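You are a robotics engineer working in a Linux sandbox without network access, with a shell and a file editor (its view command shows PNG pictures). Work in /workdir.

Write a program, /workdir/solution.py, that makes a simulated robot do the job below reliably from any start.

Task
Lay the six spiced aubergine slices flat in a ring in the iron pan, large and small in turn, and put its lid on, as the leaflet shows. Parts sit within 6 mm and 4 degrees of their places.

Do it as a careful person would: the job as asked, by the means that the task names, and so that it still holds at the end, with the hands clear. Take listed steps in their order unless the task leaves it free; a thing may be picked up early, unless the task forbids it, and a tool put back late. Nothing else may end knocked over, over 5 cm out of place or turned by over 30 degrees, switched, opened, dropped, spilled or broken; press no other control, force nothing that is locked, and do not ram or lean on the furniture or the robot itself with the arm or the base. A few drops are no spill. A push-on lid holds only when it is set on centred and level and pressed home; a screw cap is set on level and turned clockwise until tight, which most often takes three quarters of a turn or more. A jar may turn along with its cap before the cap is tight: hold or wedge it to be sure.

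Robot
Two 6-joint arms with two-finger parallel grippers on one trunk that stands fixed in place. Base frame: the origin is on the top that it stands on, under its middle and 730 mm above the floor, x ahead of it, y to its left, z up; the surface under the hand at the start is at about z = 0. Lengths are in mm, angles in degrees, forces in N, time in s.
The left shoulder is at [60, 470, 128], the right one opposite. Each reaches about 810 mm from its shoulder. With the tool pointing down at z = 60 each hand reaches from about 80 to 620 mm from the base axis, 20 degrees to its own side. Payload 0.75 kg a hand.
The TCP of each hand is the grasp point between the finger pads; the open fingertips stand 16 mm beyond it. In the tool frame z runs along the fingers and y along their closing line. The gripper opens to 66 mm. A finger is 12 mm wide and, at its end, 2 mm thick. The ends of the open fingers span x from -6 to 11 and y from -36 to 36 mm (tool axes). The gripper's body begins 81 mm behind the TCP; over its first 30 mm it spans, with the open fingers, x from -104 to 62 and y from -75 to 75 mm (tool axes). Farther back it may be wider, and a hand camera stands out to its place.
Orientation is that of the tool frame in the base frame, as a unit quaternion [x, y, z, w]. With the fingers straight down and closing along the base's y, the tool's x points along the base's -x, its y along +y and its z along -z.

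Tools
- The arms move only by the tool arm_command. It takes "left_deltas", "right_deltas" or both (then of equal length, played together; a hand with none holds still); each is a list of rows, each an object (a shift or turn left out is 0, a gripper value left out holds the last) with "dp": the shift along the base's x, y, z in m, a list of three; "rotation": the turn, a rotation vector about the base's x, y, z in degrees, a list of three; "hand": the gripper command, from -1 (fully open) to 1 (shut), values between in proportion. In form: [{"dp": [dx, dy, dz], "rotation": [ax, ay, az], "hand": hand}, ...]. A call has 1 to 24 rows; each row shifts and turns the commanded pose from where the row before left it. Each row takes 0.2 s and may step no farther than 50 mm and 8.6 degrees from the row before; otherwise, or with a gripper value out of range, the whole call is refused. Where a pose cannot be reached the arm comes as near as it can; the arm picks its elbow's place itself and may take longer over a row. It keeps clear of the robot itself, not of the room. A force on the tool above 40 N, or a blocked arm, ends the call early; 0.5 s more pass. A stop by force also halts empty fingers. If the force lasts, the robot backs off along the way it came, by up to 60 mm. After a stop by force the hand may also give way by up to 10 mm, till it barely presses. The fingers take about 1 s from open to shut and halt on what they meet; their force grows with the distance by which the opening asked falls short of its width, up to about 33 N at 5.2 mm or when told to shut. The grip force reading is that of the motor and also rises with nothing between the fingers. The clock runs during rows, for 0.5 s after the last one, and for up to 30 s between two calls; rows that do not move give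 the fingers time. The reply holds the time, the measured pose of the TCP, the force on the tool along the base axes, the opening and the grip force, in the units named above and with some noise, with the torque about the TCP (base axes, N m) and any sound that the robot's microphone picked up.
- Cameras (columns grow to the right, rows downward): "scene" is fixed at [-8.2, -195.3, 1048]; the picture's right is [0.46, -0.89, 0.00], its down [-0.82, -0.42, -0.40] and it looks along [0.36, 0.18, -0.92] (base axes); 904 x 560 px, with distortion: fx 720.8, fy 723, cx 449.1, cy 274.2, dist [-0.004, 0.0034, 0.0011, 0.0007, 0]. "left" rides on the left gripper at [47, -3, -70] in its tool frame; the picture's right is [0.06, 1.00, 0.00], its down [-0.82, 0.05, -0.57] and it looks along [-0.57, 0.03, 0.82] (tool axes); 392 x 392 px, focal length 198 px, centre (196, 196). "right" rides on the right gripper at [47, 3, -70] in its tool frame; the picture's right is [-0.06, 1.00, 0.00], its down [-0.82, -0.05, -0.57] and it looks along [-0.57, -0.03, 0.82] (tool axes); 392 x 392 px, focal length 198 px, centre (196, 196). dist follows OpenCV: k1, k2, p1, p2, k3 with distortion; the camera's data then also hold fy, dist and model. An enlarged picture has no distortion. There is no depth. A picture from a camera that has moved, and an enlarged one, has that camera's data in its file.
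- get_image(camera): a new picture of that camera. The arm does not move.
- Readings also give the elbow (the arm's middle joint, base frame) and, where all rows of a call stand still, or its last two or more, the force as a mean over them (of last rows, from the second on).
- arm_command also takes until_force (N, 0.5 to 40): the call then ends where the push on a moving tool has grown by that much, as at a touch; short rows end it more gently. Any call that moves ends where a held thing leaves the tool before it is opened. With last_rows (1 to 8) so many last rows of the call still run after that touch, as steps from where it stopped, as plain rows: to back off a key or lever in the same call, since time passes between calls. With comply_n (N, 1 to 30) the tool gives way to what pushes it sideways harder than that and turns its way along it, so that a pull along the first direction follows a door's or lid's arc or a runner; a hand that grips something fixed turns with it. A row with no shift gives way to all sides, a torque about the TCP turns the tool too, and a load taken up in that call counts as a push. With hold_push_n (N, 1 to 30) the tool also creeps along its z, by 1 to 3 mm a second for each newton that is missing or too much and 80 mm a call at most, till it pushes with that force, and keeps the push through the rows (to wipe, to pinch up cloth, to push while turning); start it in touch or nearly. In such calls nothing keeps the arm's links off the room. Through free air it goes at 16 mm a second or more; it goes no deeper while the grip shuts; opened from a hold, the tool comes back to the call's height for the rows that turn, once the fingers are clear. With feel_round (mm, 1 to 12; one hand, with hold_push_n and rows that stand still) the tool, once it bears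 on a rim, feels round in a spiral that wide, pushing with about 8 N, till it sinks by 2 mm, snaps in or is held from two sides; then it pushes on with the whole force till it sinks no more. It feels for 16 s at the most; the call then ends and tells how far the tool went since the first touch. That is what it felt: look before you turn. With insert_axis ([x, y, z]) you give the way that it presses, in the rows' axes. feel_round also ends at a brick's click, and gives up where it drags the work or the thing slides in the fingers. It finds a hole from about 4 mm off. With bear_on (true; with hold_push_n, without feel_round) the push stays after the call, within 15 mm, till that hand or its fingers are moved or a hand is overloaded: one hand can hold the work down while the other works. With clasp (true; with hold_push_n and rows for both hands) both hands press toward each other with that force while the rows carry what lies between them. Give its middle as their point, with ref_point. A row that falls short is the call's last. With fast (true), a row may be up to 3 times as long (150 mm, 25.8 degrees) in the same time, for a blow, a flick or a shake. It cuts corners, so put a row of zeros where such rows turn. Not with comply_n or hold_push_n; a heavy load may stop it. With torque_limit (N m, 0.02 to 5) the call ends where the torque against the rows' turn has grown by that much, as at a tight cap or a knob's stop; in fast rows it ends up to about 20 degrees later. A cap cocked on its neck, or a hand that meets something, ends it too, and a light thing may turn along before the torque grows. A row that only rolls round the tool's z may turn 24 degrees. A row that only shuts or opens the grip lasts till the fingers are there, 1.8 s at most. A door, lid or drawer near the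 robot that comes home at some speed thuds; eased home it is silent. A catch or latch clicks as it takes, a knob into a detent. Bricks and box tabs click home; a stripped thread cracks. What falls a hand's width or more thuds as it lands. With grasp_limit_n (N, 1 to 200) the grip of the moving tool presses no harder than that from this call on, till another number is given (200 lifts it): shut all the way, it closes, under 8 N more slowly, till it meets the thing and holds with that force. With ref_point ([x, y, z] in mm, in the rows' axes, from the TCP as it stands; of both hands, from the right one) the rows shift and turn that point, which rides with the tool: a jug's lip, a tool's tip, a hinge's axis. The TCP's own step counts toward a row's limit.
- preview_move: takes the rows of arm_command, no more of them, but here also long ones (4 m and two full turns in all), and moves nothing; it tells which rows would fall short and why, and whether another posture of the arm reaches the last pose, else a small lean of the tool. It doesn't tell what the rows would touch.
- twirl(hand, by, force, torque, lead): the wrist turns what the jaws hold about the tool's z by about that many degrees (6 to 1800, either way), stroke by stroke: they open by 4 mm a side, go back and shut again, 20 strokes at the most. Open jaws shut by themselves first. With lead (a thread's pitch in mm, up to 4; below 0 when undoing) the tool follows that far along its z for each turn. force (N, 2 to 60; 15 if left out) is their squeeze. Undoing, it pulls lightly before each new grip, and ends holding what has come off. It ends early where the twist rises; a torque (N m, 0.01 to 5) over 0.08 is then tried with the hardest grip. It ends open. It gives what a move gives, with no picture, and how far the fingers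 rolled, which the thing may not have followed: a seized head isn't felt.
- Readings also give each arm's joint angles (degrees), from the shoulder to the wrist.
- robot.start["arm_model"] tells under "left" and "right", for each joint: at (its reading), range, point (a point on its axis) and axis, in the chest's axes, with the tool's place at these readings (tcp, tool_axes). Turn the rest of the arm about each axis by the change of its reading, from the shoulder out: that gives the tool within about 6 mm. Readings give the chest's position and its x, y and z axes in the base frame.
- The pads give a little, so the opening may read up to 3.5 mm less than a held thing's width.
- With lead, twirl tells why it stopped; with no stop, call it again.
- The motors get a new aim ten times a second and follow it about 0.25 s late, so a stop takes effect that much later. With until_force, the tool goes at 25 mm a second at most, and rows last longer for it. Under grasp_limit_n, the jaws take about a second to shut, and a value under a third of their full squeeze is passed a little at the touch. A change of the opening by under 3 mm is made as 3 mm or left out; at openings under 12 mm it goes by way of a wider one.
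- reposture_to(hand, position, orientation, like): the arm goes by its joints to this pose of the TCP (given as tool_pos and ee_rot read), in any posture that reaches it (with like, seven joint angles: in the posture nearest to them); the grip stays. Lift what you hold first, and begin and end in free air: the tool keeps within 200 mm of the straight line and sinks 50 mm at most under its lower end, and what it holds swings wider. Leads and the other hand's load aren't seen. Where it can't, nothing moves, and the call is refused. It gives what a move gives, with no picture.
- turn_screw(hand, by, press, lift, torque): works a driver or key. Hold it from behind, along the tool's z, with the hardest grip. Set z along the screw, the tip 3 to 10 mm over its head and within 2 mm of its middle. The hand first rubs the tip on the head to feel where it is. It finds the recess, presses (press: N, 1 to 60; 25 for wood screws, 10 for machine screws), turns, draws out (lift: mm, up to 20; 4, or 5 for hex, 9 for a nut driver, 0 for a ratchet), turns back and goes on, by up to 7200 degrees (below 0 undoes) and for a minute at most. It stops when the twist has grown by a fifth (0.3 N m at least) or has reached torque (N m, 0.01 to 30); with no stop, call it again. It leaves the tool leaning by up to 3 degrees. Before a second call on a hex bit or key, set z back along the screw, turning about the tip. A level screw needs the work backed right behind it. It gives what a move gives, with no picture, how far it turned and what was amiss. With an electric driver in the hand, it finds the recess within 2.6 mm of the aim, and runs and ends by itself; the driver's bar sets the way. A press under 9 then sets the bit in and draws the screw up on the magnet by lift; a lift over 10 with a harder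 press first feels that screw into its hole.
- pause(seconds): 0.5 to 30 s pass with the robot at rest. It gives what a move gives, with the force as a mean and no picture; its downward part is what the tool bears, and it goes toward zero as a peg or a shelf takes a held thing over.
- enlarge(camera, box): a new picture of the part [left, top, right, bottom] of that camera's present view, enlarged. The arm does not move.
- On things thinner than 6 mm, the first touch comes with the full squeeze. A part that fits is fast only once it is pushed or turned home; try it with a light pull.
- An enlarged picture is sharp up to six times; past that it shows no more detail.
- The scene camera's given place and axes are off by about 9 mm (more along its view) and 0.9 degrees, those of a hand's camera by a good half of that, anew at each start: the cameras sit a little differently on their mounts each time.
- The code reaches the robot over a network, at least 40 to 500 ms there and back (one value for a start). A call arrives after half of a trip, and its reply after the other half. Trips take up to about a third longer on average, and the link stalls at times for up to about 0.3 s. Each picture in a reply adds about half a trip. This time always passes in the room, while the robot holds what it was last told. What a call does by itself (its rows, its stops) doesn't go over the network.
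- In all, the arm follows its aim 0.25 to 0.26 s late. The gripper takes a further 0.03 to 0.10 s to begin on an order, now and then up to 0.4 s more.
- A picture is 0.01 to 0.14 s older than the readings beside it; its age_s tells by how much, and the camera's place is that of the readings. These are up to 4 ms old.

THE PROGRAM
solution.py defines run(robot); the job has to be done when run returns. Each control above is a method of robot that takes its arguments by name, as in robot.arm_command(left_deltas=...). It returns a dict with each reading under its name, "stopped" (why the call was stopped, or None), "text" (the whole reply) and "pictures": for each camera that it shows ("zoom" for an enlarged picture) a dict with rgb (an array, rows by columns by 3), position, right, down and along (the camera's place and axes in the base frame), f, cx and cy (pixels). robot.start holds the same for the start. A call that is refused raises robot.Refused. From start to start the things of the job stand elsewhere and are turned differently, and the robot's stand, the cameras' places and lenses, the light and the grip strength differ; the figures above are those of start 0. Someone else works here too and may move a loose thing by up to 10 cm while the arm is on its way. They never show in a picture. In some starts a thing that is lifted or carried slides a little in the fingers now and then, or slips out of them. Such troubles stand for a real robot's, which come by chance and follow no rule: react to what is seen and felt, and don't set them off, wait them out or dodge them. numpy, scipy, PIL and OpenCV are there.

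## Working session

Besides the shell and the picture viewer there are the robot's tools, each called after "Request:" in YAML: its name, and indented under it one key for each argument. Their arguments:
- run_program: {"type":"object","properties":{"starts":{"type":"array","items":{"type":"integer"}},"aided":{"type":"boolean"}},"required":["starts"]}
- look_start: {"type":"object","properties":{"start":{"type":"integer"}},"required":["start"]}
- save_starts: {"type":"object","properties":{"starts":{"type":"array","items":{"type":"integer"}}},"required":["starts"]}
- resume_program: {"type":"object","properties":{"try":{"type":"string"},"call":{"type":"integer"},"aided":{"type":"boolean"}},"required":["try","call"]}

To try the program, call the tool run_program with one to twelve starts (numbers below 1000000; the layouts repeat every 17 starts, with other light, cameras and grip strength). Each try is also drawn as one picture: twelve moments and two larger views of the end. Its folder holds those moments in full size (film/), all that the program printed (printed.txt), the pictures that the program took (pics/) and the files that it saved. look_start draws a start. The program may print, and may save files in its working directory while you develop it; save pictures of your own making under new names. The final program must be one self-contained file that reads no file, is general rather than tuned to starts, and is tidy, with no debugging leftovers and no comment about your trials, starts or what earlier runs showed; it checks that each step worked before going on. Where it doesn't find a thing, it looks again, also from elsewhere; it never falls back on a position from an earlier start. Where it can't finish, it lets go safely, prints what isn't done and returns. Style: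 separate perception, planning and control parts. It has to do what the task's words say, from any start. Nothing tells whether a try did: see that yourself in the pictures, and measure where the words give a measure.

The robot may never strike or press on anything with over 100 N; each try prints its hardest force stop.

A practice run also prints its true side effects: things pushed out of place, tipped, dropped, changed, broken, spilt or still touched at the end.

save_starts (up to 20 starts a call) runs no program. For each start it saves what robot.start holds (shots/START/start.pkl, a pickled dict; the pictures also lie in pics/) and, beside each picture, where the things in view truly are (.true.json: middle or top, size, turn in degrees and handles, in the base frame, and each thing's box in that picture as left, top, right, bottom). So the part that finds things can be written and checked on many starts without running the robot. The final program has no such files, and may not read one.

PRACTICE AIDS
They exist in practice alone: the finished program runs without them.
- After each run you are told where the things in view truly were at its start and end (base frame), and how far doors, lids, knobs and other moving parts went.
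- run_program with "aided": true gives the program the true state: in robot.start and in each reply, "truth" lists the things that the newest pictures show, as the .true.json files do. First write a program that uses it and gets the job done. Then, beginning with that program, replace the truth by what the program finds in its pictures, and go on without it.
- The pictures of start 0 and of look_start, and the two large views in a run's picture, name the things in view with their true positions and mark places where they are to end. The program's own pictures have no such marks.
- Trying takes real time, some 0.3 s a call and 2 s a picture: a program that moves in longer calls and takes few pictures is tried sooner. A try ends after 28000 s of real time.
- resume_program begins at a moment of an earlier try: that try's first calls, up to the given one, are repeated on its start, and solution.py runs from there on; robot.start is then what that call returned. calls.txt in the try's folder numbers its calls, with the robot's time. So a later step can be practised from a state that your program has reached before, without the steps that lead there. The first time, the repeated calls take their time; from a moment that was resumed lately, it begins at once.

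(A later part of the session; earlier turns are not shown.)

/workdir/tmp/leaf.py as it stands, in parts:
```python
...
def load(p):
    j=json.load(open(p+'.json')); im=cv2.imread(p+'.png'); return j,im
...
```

```bash
cd /workdir; d=$(ls -d runs/* | tail -1); cat $d/printed.txt; ls $d $d/pics | tr '\n' ' '
```

```text
left [0. 0. 0.] [0. 0. 0.] -> [0. 0. 0.] [0. 0. 0.] [288.6, 304.1, 315.6] [-0.1, 0.0, 0.5] 1.3 None []
time_s: 1.3
left_tool_pos: [288.6, 304.1, 315.6]
left_ee_rot: [0.001, 1.0, 0.005, -0.007]
left_wrist_force: [-0.1, 0.0, 0.5]
left_mean force: [-0.05, 0.03, -0.09]
left_moment: [0.0, 0.07, 0.03]
left_width: 66.0
left_gripper_force: 0.1
left_joint angles: [36.0, -11.7, 0.0, 86.0, 0.0, 106.8, 35.8]
left_elbow: [57.9, 471.9, 433.9]
right_tool_pos: [394.5, -469.6, 202.2]
right_ee_rot: [-0.003, 1.0, -0.001, -0.01]
right_wrist_force: [0.4, -0.3, 0.1]
right_mean force: [0.69, 0.07, -0.11]
right_moment: [0.0, 0.01, 0.02]
right_width: 66.0
right_gripper_force: 0.0
right_joint angles: [0.1, -3.7, 0.0, 99.4, -0.1, 85.5, -0.3]
right_elbow: [100.0, -470.1, 431.2]
left joints allow a turn about the tool's z of: [210.0, -140.0]
chest position: [-0.0, 0.1, 128.1]
chest axes: [[1.0, 0.0, 0.0], [0.0, 1.0, 0.0], [0.0, 0.0, 1.0]]
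left [0. 0. 0.] [0. 0. 0.] -> [0. 0. 0.] [0. 0. 0.] [288.6, 304.1, 315.6] [-0.4, 0.7, 0.1] 2.7 None []
left [  40.  -70. -100.] [0. 0. 0.] -> [ 43.9 -68.1 -97.8] [-0.23 -0.46 -0.  ] [332.5, 236.0, 217.8] [0.0, 0.6, 1.3] 4.6 None []
left [0. 0. 0.] [0. 0. 0.] -> [-0.1  0.  -0.3] [0. 0. 0.] [332.4, 236.0, 217.5] [-0.8, 0.2, 0.3] 6.0 None []
left [  0.   0. -80.] [0. 0. 0.] -> [ -3.7  -1.2 -78.5] [-0.11 -0.11  0.  ] [328.7, 234.8, 139.0] [0.4, 0.3, 1.4] 7.8 None []
left [  0.   0. -50.] [0. 0. 0.] -> [ -0.3  -1.3 -51.2] [ 0.11 -0.   -0.  ] [328.4, 233.5, 87.8] [0.1, 0.9, 2.4] 9.3 None []
left [2. 0. 0.] [0. 0. 0.] -> [-0.3  0.2 -2. ] [0.11 0.34 0.  ] [328.1, 233.7, 85.8] [-1.2, 0.8, 0.3] 10.7 None []
left [2. 0. 0.] [0. 0. 0.] -> [ 0.   0.  -0.4] [0. 0. 0.] [328.1, 233.7, 85.4] [-0.7, 0.6, 1.2] 12.1 None []
left [2. 0. 0.] [0. 0. 0.] -> [ 0.8  0.5 -1. ] [ 0.11  0.11 -0.11] [328.9, 234.2, 84.4] [-2.1, 2.2, -0.2] 13.4 None []
left [-2.  0.  0.] [0. 0. 0.] -> [0.1 0.  0. ] [ 0.   -0.    0.11] [329.0, 234.2, 84.4] [0.6, 0.0, -0.2] 14.8 None []
left [-2.  0.  0.] [0. 0. 0.] -> [-0.5  0.8 -0.5] [ 0.11  0.11 -0.  ] [328.5, 235.0, 83.9] [2.3, -1.7, -0.4] 16.2 None []
left [-2.  0.  0.] [0. 0. 0.] -> [-1.1  1.  -1.1] [0.11 0.23 0.  ] [327.4, 236.0, 82.8] [3.3, -2.1, -0.9] 17.6 None []
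left [0. 2. 0.] [0. 0. 0.] -> [-1.4  1.3 -0.6] [ 0.23  0.11 -0.  ] [326.0, 237.3, 82.2] [3.6, -3.1, -0.5] 18.9 None []
left [0. 2. 0.] [0. 0. 0.] -> [-1.   1.  -1.1] [-0.    0.   -0.11] [325.0, 238.3, 81.1] [2.7, -3.0, -0.5] 20.3 None []
left [ 0. -2.  0.] [0. 0. 0.] -> [0.  0.1 0.1] [0. 0. 0.] [325.0, 238.4, 81.2] [1.1, -1.2, -0.2] 21.6 None []
left [ 0. -2.  0.] [0. 0. 0.] -> [0.  0.  0.1] [-0.11  0.    0.  ] [325.0, 238.4, 81.3] [0.2, 1.0, -1.1] 23.0 None []
left [0. 0. 2.] [0. 0. 0.] -> [-0.5  0.6  0.4] [ 0.23  0.11 -0.  ] [324.5, 239.0, 81.7] [0.2, 0.8, -2.0] 24.4 None []
left [0. 0. 2.] [0. 0. 0.] -> [-0.4  0.   1.1] [0.   0.11 0.  ] [324.1, 239.0, 82.8] [-0.3, 1.4, -2.5] 25.8 None []
left [ 0.  0. -2.] [0. 0. 0.] -> [ 1.  -0.8  0.4] [-0.12 -0.23 -0.  ] [325.1, 238.2, 83.2] [1.3, -0.4, -0.8] 27.1 None []
left [ 0.  0. -2.] [0. 0. 0.] -> [ 0.8 -0.9  0. ] [-0.23 -0.23  0.  ] [325.9, 237.3, 83.2] [1.2, -0.3, -1.0] 28.5 None []
left [  0.   0. 100.] [0. 0. 0.] -> [-0.7  1.1 93.8] [0.46 0.57 0.11] [325.2, 238.4, 177.0] [0.8, -0.6, -2.2] 30.2 None []
left [ -60. -210.   60.] [0. 0. 0.] -> [ -55.  -211.4   62.8] [-0.12 -1.03 -0.24] [270.2, 27.0, 239.8] [-3.1, 6.7, -3.7] 32.8 None []
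left [ 40.   0. -80.] [0. 0. 0.] -> [ 37.1  -1.8 -76.7] [-0.69 -0.12  0.35] [307.3, 25.2, 163.1] [0.3, -0.4, 1.7] 34.6 None []
left [ 30.   0. -60.] [0. 0. 0.] -> [ 28.7  -2.8 -59.1] [ 0.11  0.   -0.  ] [336.0, 22.4, 104.0] [-0.5, -0.9, 1.8] 36.2 None []
left [  0. 200. 140.] [0. 0. 0.] -> [  4.9 204.2 135.8] [0.34 0.69 0.  ] [340.9, 226.6, 239.8] [3.9, -3.4, 1.2] 38.8 None []
taken
right [-80. 190.  30.] [0. 0. 0.] -> [-80.3 185.6  28.9] [-0.69 -0.12  0.12] [314.0, -284.3, 231.0] [-3.2, -1.9, -2.7] 41.6 None []
right [ 30.   0. -90.] [0. 0. 0.] -> [ 30.5   5.5 -81.9] [ 0.46 -0.57 -0.11] [344.5, -278.8, 149.1] [0.1, 0.6, 1.7] 43.3 None []
time_s: 44.6
left_tool_pos: [340.8, 227.2, 239.8]
left_ee_rot: [0.0, 1.0, 0.008, -0.009]
left_wrist_force: [2.0, -2.4, 0.8]
left_mean force: [2.45, -2.41, 0.79]
left_moment: [-0.04, -0.04, 0.08]
left_width: 66.0
left_gripper_force: 0.1
left_joint angles: [40.9, 3.2, 0.0, 83.9, 0.0, 94.3, 40.8]
left_elbow: [117.8, 420.0, 424.2]
right_tool_pos: [344.4, -279.0, 148.8]
right_ee_rot: [-0.003, 1.0, -0.003, -0.004]
right_wrist_force: [-0.5, 0.3, 2.1]
right_mean force: [0.19, 0.69, 1.5]
right_moment: [-0.03, 0.04, -0.07]
right_width: 66.0
right_gripper_force: 0.2
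right_joint angles: [33.9, -0.8, 0.0, 106.3, 0.0, 75.1, 33.5]
right_elbow: [106.0, -439.0, 429.1]
chest position: [-0.0, 0.1, 128.1]
chest axes: [[1.0, 0.0, 0.0], [0.0, 1.0, 0.0], [0.0, 0.0, 1.0]]
runs/004_start0: calls.txt film film.png log.pkl pics printed.txt solution.py  runs/004_start0/pics: 000_left.json 000_left.png 000_right.json 000_right.png 000_scene.json 000_scene.png 032_left.json 032_left.png 
```

```bash
cd /workdir; cat > solution.py <<'E'
import numpy as np, cv2, time, pickle
from scipy.spatial.transform import Rotation as Rot
LOG=[]
DOWN=Rot.from_quat([0,1,0,0])
def run(robot):
    st=dict(robot.start)
    LOG.append(('start',{},dict(robot.start),None))
    cmd={h:[np.array(st[h+'_tool_pos']),Rot.from_quat(st[h+'_ee_rot'])] for h in('left','right')}
    def call(name,**k):
        r=getattr(robot,name)(**k)
        st.update(r)
        LOG.append((name,k,{a:b for a,b in r.items()},{h:(cmd[h][0].copy(),cmd[h][1].as_quat()) for h in cmd}))
        return r
    def go(h,p,rot=(0,0,0),hold=3,hand=None,**k):
        R=Rot.from_rotvec(rot,degrees=True)*DOWN
        d=np.array(p,float)-cmd[h][0]; rv=(R*cmd[h][1].inv()).as_rotvec(degrees=True)
        n=int(max(1,np.ceil(np.linalg.norm(d)/30),np.ceil(np.linalg.norm(rv)/7)))
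        rows=[dict(dp=list(d/n/1000),rotation=list(rv/n))]*n+[dict(dp=[0,0,0])]*hold
        if hand is not None: rows=[dict(r,hand=hand) for r in rows]
        cmd[h]=[np.array(p,float),R]
        r=call('arm_command',**{h+'_deltas':rows},**k)
        return r
    def pic(h): call('get_image',camera=h)
    T={t['name']:t for t in st['truth']}
    pan=np.array(T['iron pan']['centre'])*[1,1,0]; tray=np.array(T['slice tray']['centre'])*[1,1,0]; lid=np.array(T['domed pan lid']['centre'])*[1,1,0]
    h='left'
    for d,rot in [([0,0,230],0),([-60,0,150],0),([-87,40,100],0),([-87,40,60],0),([0,-42,100],0),([0,-42,60],0),([0,0,160],40),([0,0,160],-40)]:
        go(h,tray+d,(0,0,rot)); pic(h)
    for d,rot in [([-60,0,240],0),([-60,0,170],0),([-55,32,110],0),([-55,32,60],0),([-55,32,110],0),([55,32,110],0),([55,32,60],0),([0,0,110],0),([0,-64,110],0),([0,-64,110],-40),([0,64,110],-40),([0,0,200],-60)]:
        go(h,pan+d,(0,0,rot)); pic(h)
    go(h,[290,380,250])
    for hand in (-0.6,-0.3,0.3,1):
        go(h,[290,380,250],hand=hand,hold=6); pic(h)
    h='right'
    for p,rot in [(lid+[-60,0,250],0),(lid+[-40,0,170],0),(lid+[0,0,110],0),(lid+[0,0,200],40),(pan+[-60,0,240],0),(pan+[0,0,170],0),(pan+[0,0,170],40)]:
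        go(h,p,(0,0,rot)); pic(h)
    go(h,lid+[-60,0,250])
    pickle.dump(LOG,open('log.pkl','wb'))
E
```

```text
(no output)
```

Request:
run_program:
  starts: [4,15]
  aided: true

```text
start 4: the program ran to its end; ended at 74 s after 64 calls; force stops 0; side effects: none; picture: runs/005_start4/film.png
truly, at the start (base frame, mm): iron pan middle [356.0, 0.0, 37.0], turned -90.0 degrees; large spiced slice middle [263.0, 297.0, 25.0], turned -90.0 degrees; small spiced slice middle [263.0, 213.0, 25.0], turned -20.0 degrees; large spiced slice middle [351.0, 213.0, 25.0], turned 50.0 degrees; small spiced slice middle [439.0, 297.0, 25.0], turned 120.0 degrees; large spiced slice middle [439.0, 213.0, 25.0], turned -170.0 degrees; small spiced slice middle [351.0, 297.0, 25.0], turned -100.0 degrees; domed pan lid middle [387.0, -355.0, 43.0], turned -91.0 degrees; slice tray middle [351.0, 255.0, 18.0], turned -90.0 degrees; red towel middle [271.0, 478.0, 25.0], its own corners [[364.0, 406.0, 1.0], [257.0, 498.0, 1.0], [221.0, 412.0, 1.0], [352.0, 522.0, 1.0]], 21% lying open; white styling board middle [351.0, -20.0, 6.0], turned -90.0 degrees
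truly, at the end (base frame, mm): iron pan middle [356.0, 0.0, 37.0], turned -90.0 degrees; large spiced slice middle [263.0, 297.0, 25.0], turned -90.0 degrees; small spiced slice middle [263.0, 213.0, 25.0], turned -20.0 degrees; large spiced slice middle [351.0, 213.0, 25.0], turned 50.0 degrees; small spiced slice middle [439.0, 297.0, 25.0], turned 120.0 degrees; large spiced slice middle [439.0, 213.0, 25.0], turned -170.0 degrees; small spiced slice middle [351.0, 297.0, 25.0], turned -100.0 degrees; domed pan lid middle [426.0, -269.0, 43.0], turned -89.0 degrees; red towel middle [271.0, 478.0, 25.0], its own corners [[364.0, 406.0, 1.0], [257.0, 498.0, 1.0], [221.0, 412.0, 1.0], [352.0, 522.0, 1.0]], 21% lying open; slice tray middle [351.0, 255.0, 18.0], turned -90.0 degrees; white styling board middle [351.0, -20.0, 6.0], turned -90.0 degrees

start 15: the program ran to its end; ended at 90 s after 64 calls; force stops 0; side effects: none; picture: runs/005_start15/film.png
truly, at the start (base frame, mm): iron pan middle [356.0, 0.0, 37.0], turned -90.0 degrees; large spiced slice middle [263.0, 297.0, 25.0], turned -90.0 degrees; small spiced slice middle [263.0, 213.0, 25.0], turned -20.0 degrees; large spiced slice middle [351.0, 213.0, 25.0], turned 50.0 degrees; small spiced slice middle [439.0, 297.0, 25.0], turned 120.0 degrees; large spiced slice middle [439.0, 213.0, 25.0], turned -170.0 degrees; small spiced slice middle [351.0, 297.0, 25.0], turned -100.0 degrees; domed pan lid middle [327.0, -319.0, 43.0], turned -153.0 degrees; red towel middle [271.0, 478.0, 25.0], its own corners [[364.0, 406.0, 1.0], [257.0, 498.0, 1.0], [221.0, 412.0, 1.0], [352.0, 522.0, 1.0]], 21% lying open; slice tray middle [351.0, 255.0, 18.0], turned -90.0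 degrees
truly, at the end (base frame, mm): iron pan middle [356.0, 0.0, 37.0], turned -90.0 degrees; large spiced slice middle [263.0, 297.0, 25.0], turned -90.0 degrees; small spiced slice middle [263.0, 213.0, 25.0], turned -20.0 degrees; large spiced slice middle [351.0, 213.0, 25.0], turned 50.0 degrees; small spiced slice middle [439.0, 297.0, 25.0], turned 120.0 degrees; large spiced slice middle [439.0, 213.0, 25.0], turned -170.0 degrees; small spiced slice middle [351.0, 297.0, 25.0], turned -100.0 degrees; domed pan lid middle [327.0, -319.0, 43.0], turned -153.0 degrees; red towel middle [271.0, 478.0, 25.0], its own corners [[364.0, 406.0, 1.0], [257.0, 498.0, 1.0], [221.0, 412.0, 1.0], [352.0, 522.0, 1.0]], 21% lying open; slice tray middle [351.0, 255.0, 18.0], turned -90.0 degrees; white styling board middle [351.0, -20.0, 6.0], turned -90.0 degrees
```

```bash
cd /workdir; ls runs; cat > tmp/sheet.py <<'E'
import sys,glob,cv2,numpy as np,os
# usage: sheet.py out cols scale files...
out=sys.argv[1]; cols=int(sys.argv[2]); w=int(sys.argv[3]); fs=sys.argv[4:]
ims=[]
for f in fs:
    im=cv2.imread(f); s=w/im.shape[1]; im=cv2.resize(im,None,fx=s,fy=s,interpolation=cv2.INTER_AREA)
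    cv2.putText(im,os.path.basename(f)[:-4],(3,14),0,0.45,(0,255,0),1); ims.append(im)
H=max(i.shape[0] for i in ims)
ims=[cv2.copyMakeBorder(i,0,H-i.shape[0],0,w-i.shape[1],0) for i in ims]
while len(ims)%cols: ims.append(ims[0]*0)
cv2.imwrite(out,np.vstack([np.hstack(ims[i:i+cols]) for i in range(0,len(ims),cols)]))
E
d=$(ls -d runs/*start4 | tail -1); python3 tmp/sheet.py tmp/s.png 7 270 $(ls $d/pics/*.png | grep -v 000_)
```

```text
002_start1
003_start0
004_start0
005_start15
005_start4
```

View /workdir/tmp/s.png

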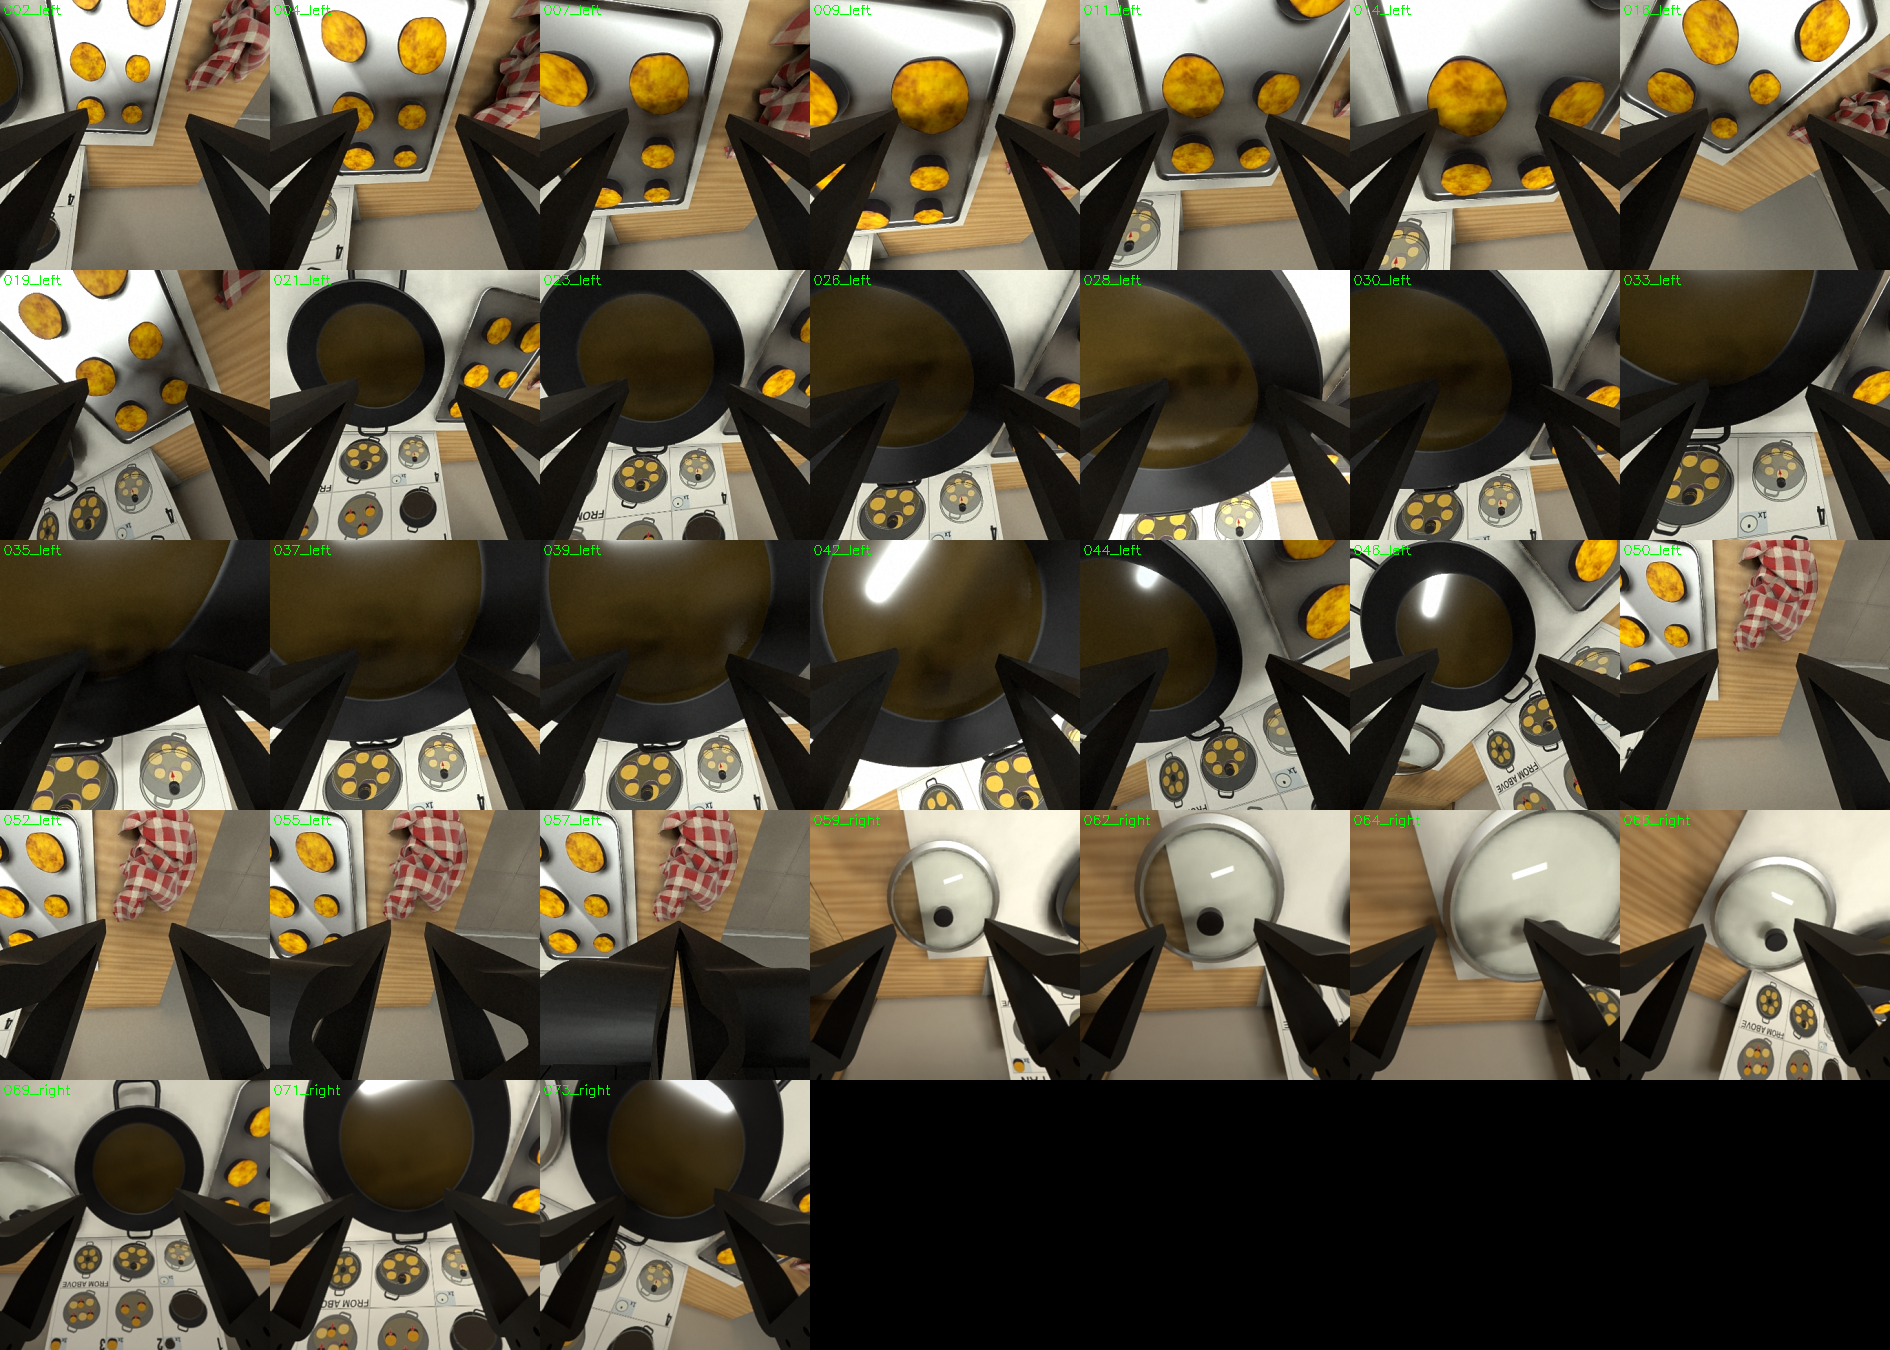

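```bash
cd /workdir; d=runs/005_start4/pics; python3 tmp/sheet.py tmp/s.png 3 620 $d/009_left.png $d/021_left.png $d/028_left.png $d/055_left.png $d/062_right.png $d/069_right.png;  d=runs/005_start15/pics; python3 tmp/sheet.py tmp/s2.png 7 270 $(ls $d/*.png | grep -v 000_)
```

```text
(no output)
```

View /workdir/tmp/s.png

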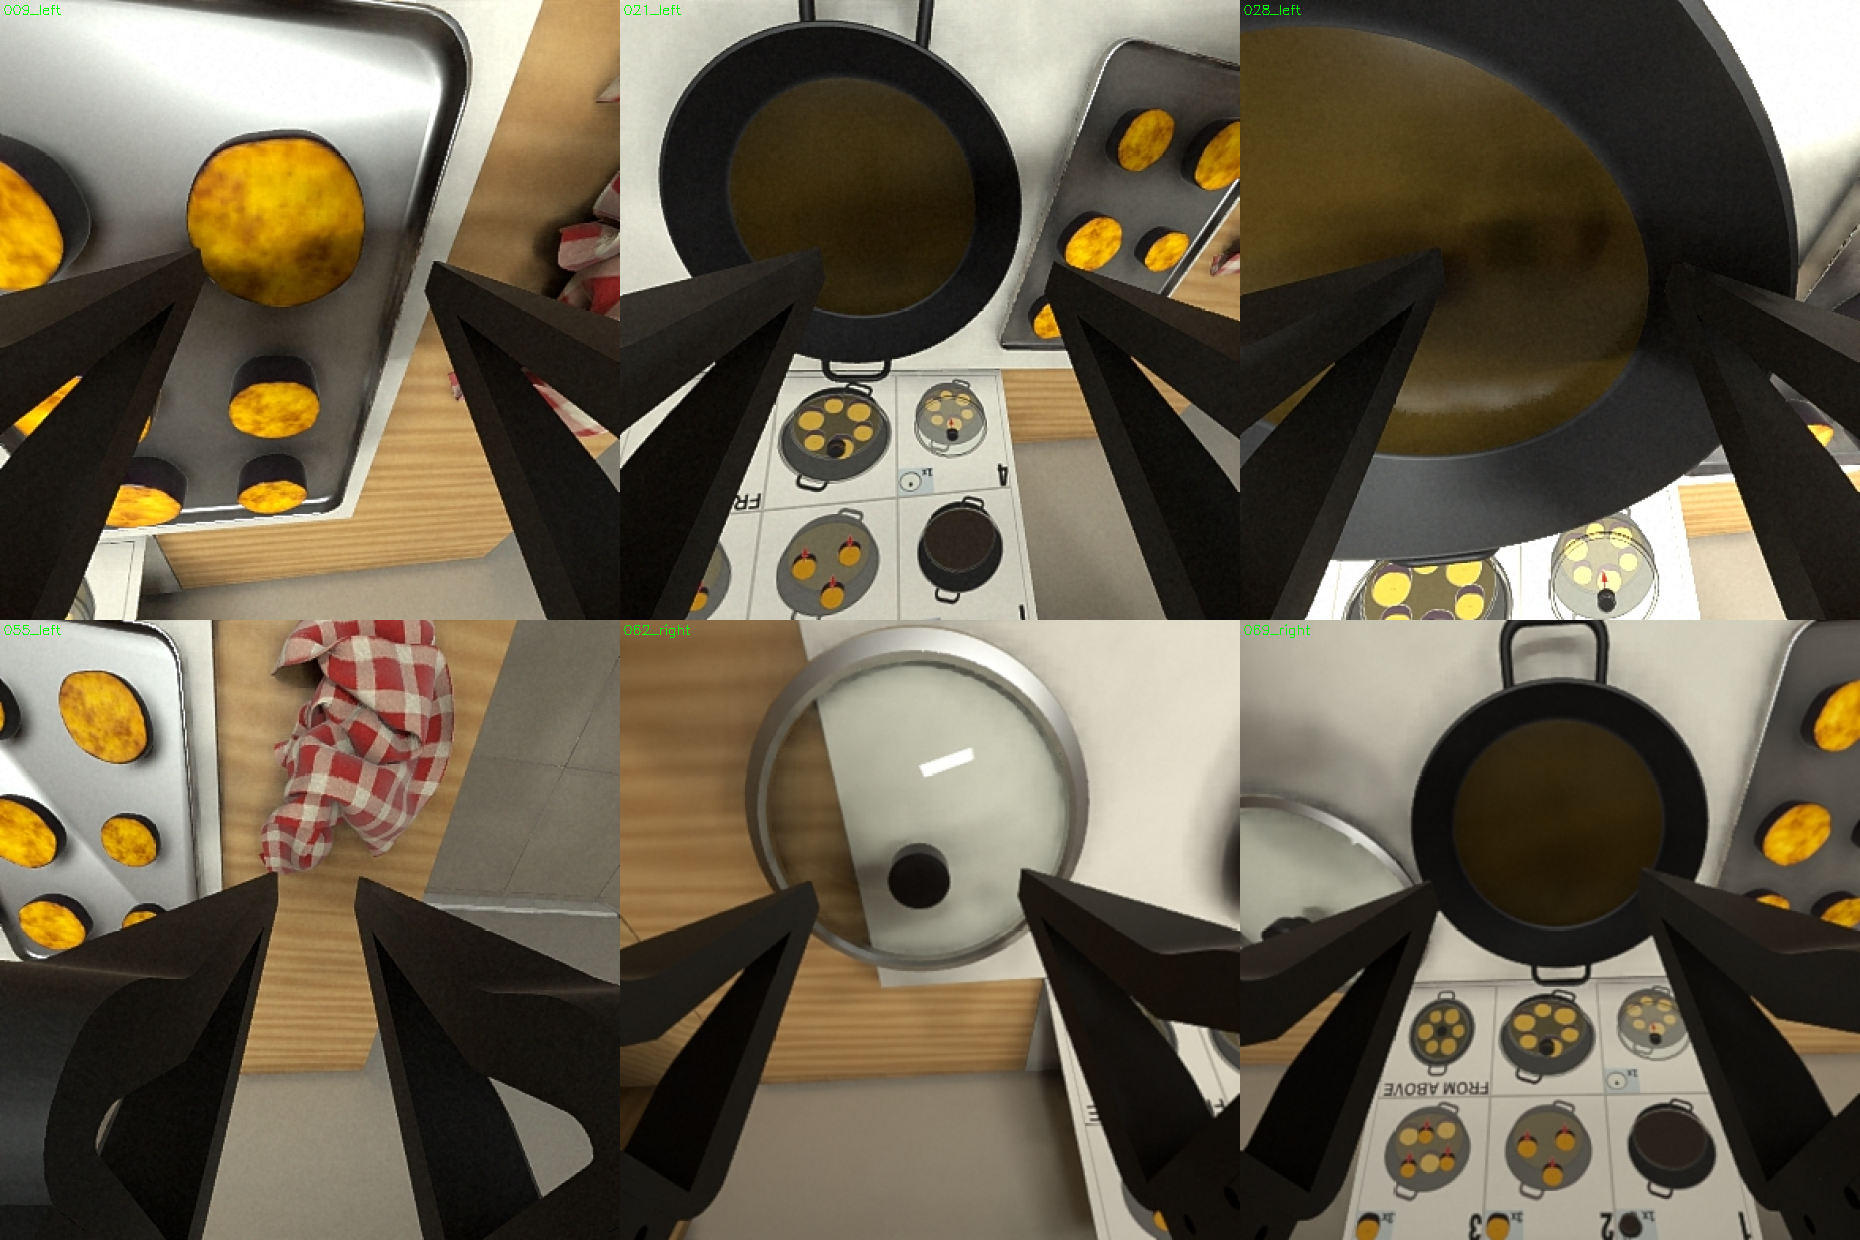

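View /workdir/tmp/s2.png

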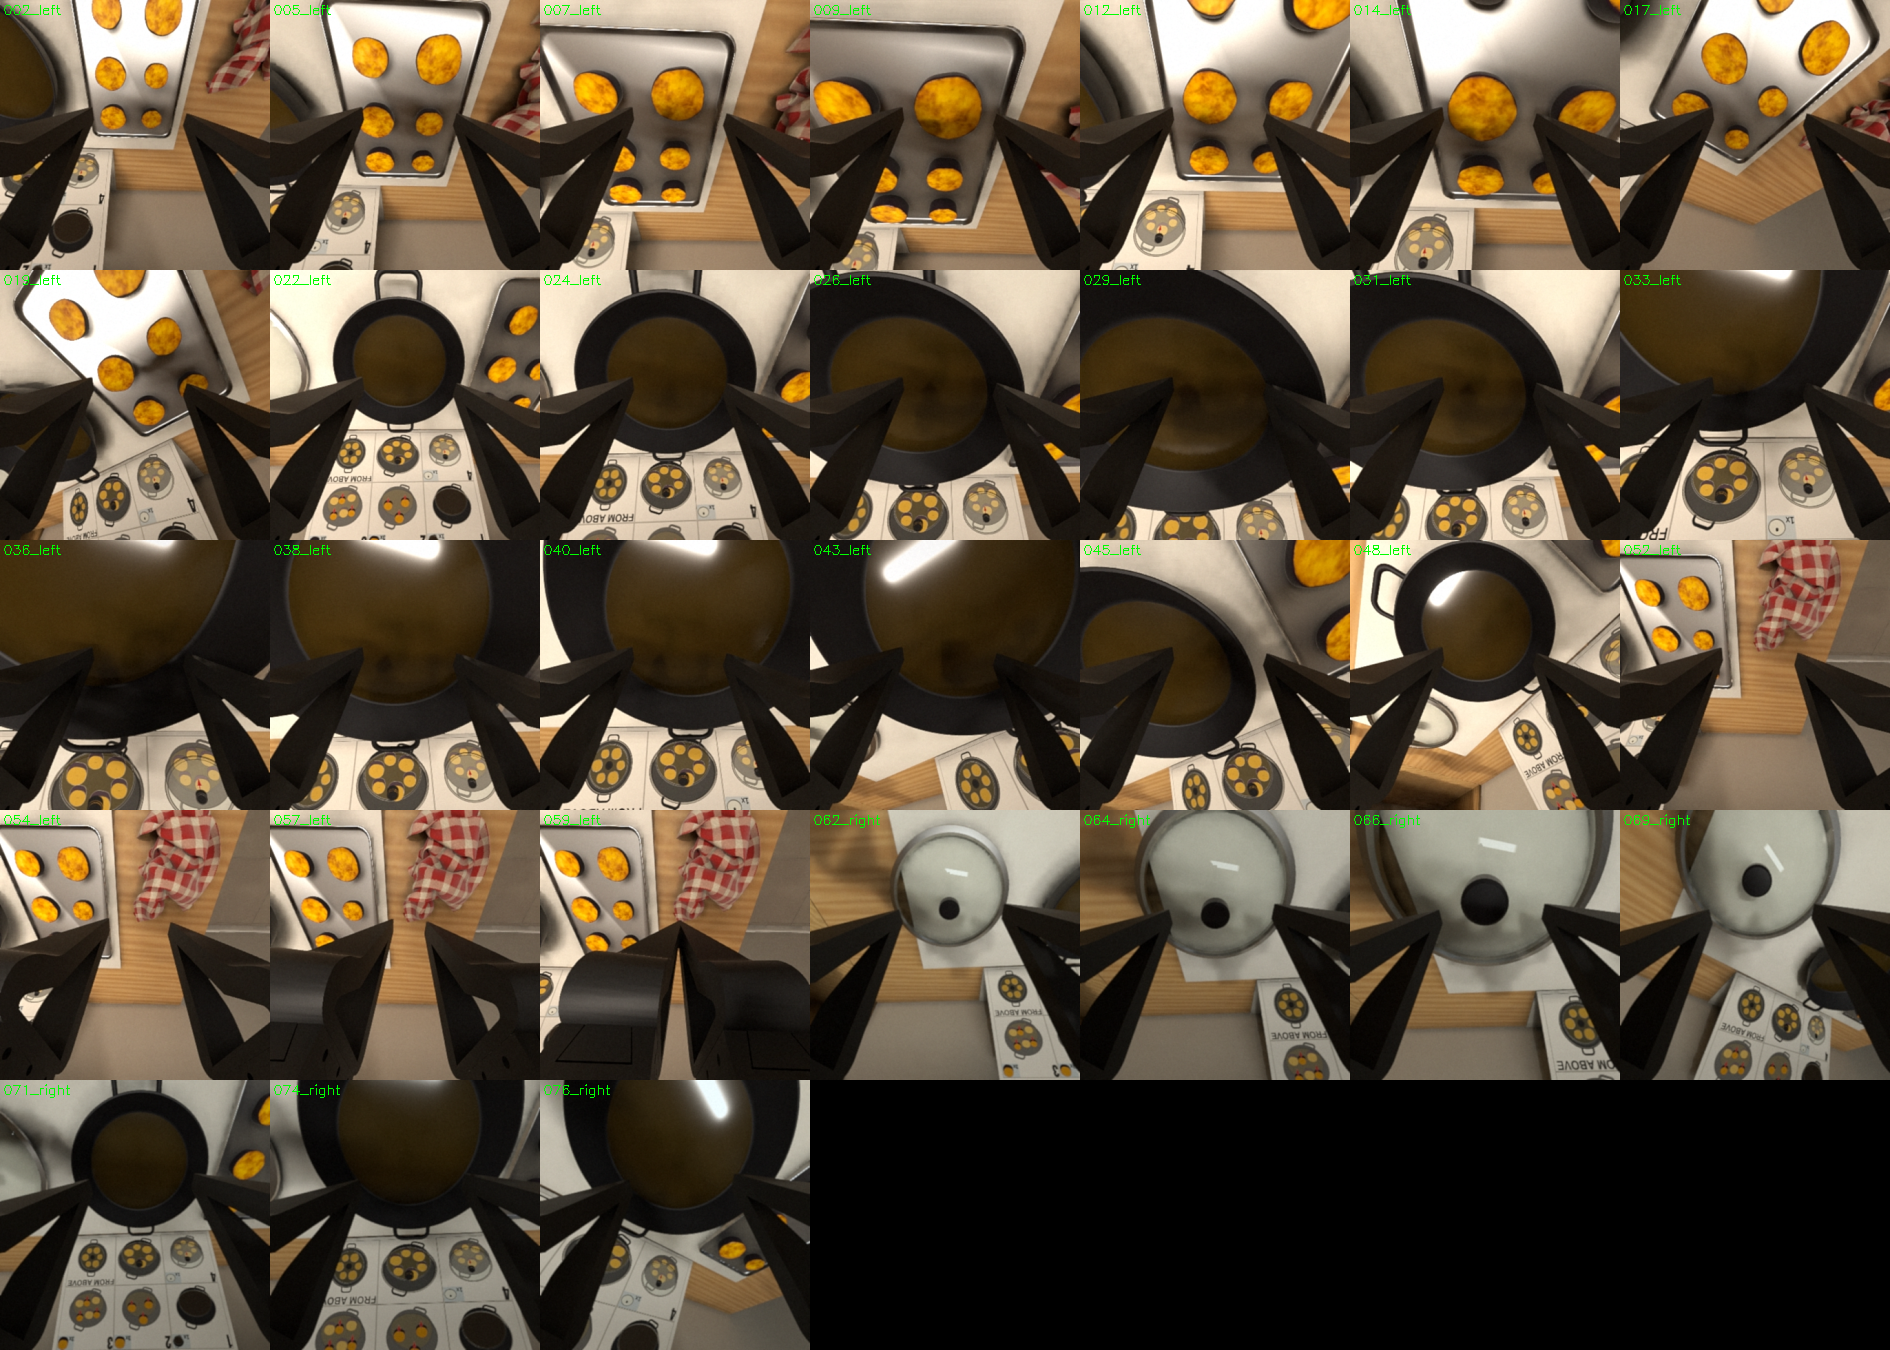

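View /workdir/runs/003_start0/pics/009_zoom.png

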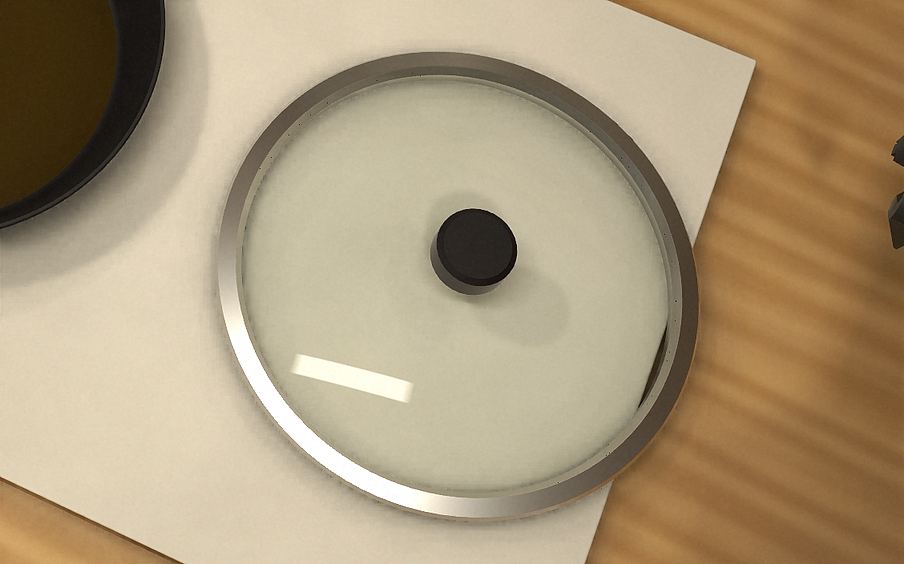

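```bash
cd /workdir; cat > tmp/lib.py <<'E'
import numpy as np, cv2, pickle
from scipy.spatial.transform import Rotation as Rot
from scipy.optimize import least_squares
from scipy.ndimage import map_coordinates, gaussian_filter1d
np.set_printoptions(suppress=True,precision=2,linewidth=200)
def views(path):
    out=[];st={}
    for name,k,r,c in pickle.load(open(path+'/log.pkl','rb')):
        st=dict(st,**{a:b for a,b in r.items() if a!='pictures'})
        for cam,p in r.get('pictures',{}).items(): out.append((cam,p,st,c))
    return out
def camR(p):
    M=np.array([p['right'],p['down'],p['along']]).T
    u,s,vt=np.linalg.svd(M); return u@vt
def proj(p,C,R,P):
    q=(P-C)@R
    return np.stack([p['cx']+p['f']*q[...,0]/q[...,2],p['cy']+p.get('fy',p['f'])*q[...,1]/q[...,2]],-1),q[...,2]
def back(p,C,R,uv,z):
    d=np.stack([(uv[...,0]-p['cx'])/p['f'],(uv[...,1]-p['cy'])/p.get('fy',p['f']),np.ones(uv.shape[:-1])],-1)@R.T
    return C+d*((z-C[2])/d[...,2])[...,None]
E
cat > tmp/a1.py <<'E'
import sys; sys.path.insert(0,'tmp')
from lib import *
ims=[]
for s in range(17):
    d=pickle.load(open(f'shots/{s}/start.pkl','rb'))
    for h in('left','right'):
        p=d['pictures'][h]; Rt=Rot.from_quat(d[h+'_ee_rot']).as_matrix(); t=np.array(d[h+'_tool_pos'])
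        C=Rt.T@(p['position']-t); R=Rt.T@camR(p)
        uv,_=proj(p,C,R,np.array([[6,-33,16],[-6,-33,16],[6,33,16],[-6,33,16.]]))
        print(s,h,C,R[:,2],uv.ravel(), p['f'],p['cx'],p['cy'])
        im=cv2.resize(p['rgb'][120:220,90:310],None,fx=2,fy=2,interpolation=cv2.INTER_CUBIC)
        im=(255*(im/255.)**0.6).astype('u1')
        for u in uv: cv2.circle(im,(int((u[0]-90)*2),int((u[1]-120)*2)),2,(0,255,0),-1)
        ims.append(im)
ims=ims[:32]
cv2.imwrite('tmp/s.png',np.vstack([np.hstack(ims[i:i+4]) for i in range(0,24,4)])[...,::-1])
E
python3 tmp/a1.py | head -8
```

```text
0 left [ 46.87  -2.7  -69.18] [-0.57  0.03  0.82] [125.87 159.41 129.33 181.52 265.5  166.97 259.38 188.07] 197.6 196.0 196.0
0 right [ 46.8    2.13 -70.38] [-0.57 -0.03  0.82] [128.23 165.42 134.17 186.43 266.54 157.97 263.06 179.96] 197.6 196.0 196.0
1 left [ 47.12  -2.98 -69.57] [-0.57  0.03  0.82] [126.66 159.71 130.05 181.7  265.56 167.15 259.48 188.14] 197.6 196.0 196.0
1 right [ 47.7    2.53 -70.46] [-0.57 -0.03  0.82] [128.09 167.52 134.08 188.26 265.47 159.63 262.18 181.39] 197.6 196.0 196.0
2 left [ 47.75  -2.48 -68.87] [-0.58  0.04  0.82] [124.95 161.13 128.47 183.07 264.28 168.51 258.25 189.43] 197.6 196.0 196.0
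2 right [ 46.17   3.45 -70.49] [-0.57 -0.04  0.82] [125.5  164.85 131.69 185.94 264.02 156.94 260.79 179.07] 197.6 196.0 196.0
3 left [ 47.52  -2.43 -69.36] [-0.57  0.03  0.82] [125.84 160.94 129.3  182.84 264.69 168.28 258.7  189.22] 197.6 196.0 196.0
3 right [ 46.72   3.27 -70.19] [-0.57 -0.03  0.82] [125.91 165.94 132.04 186.95 264.37 158.25 261.09 180.27] 197.6 196.0 196.0
```

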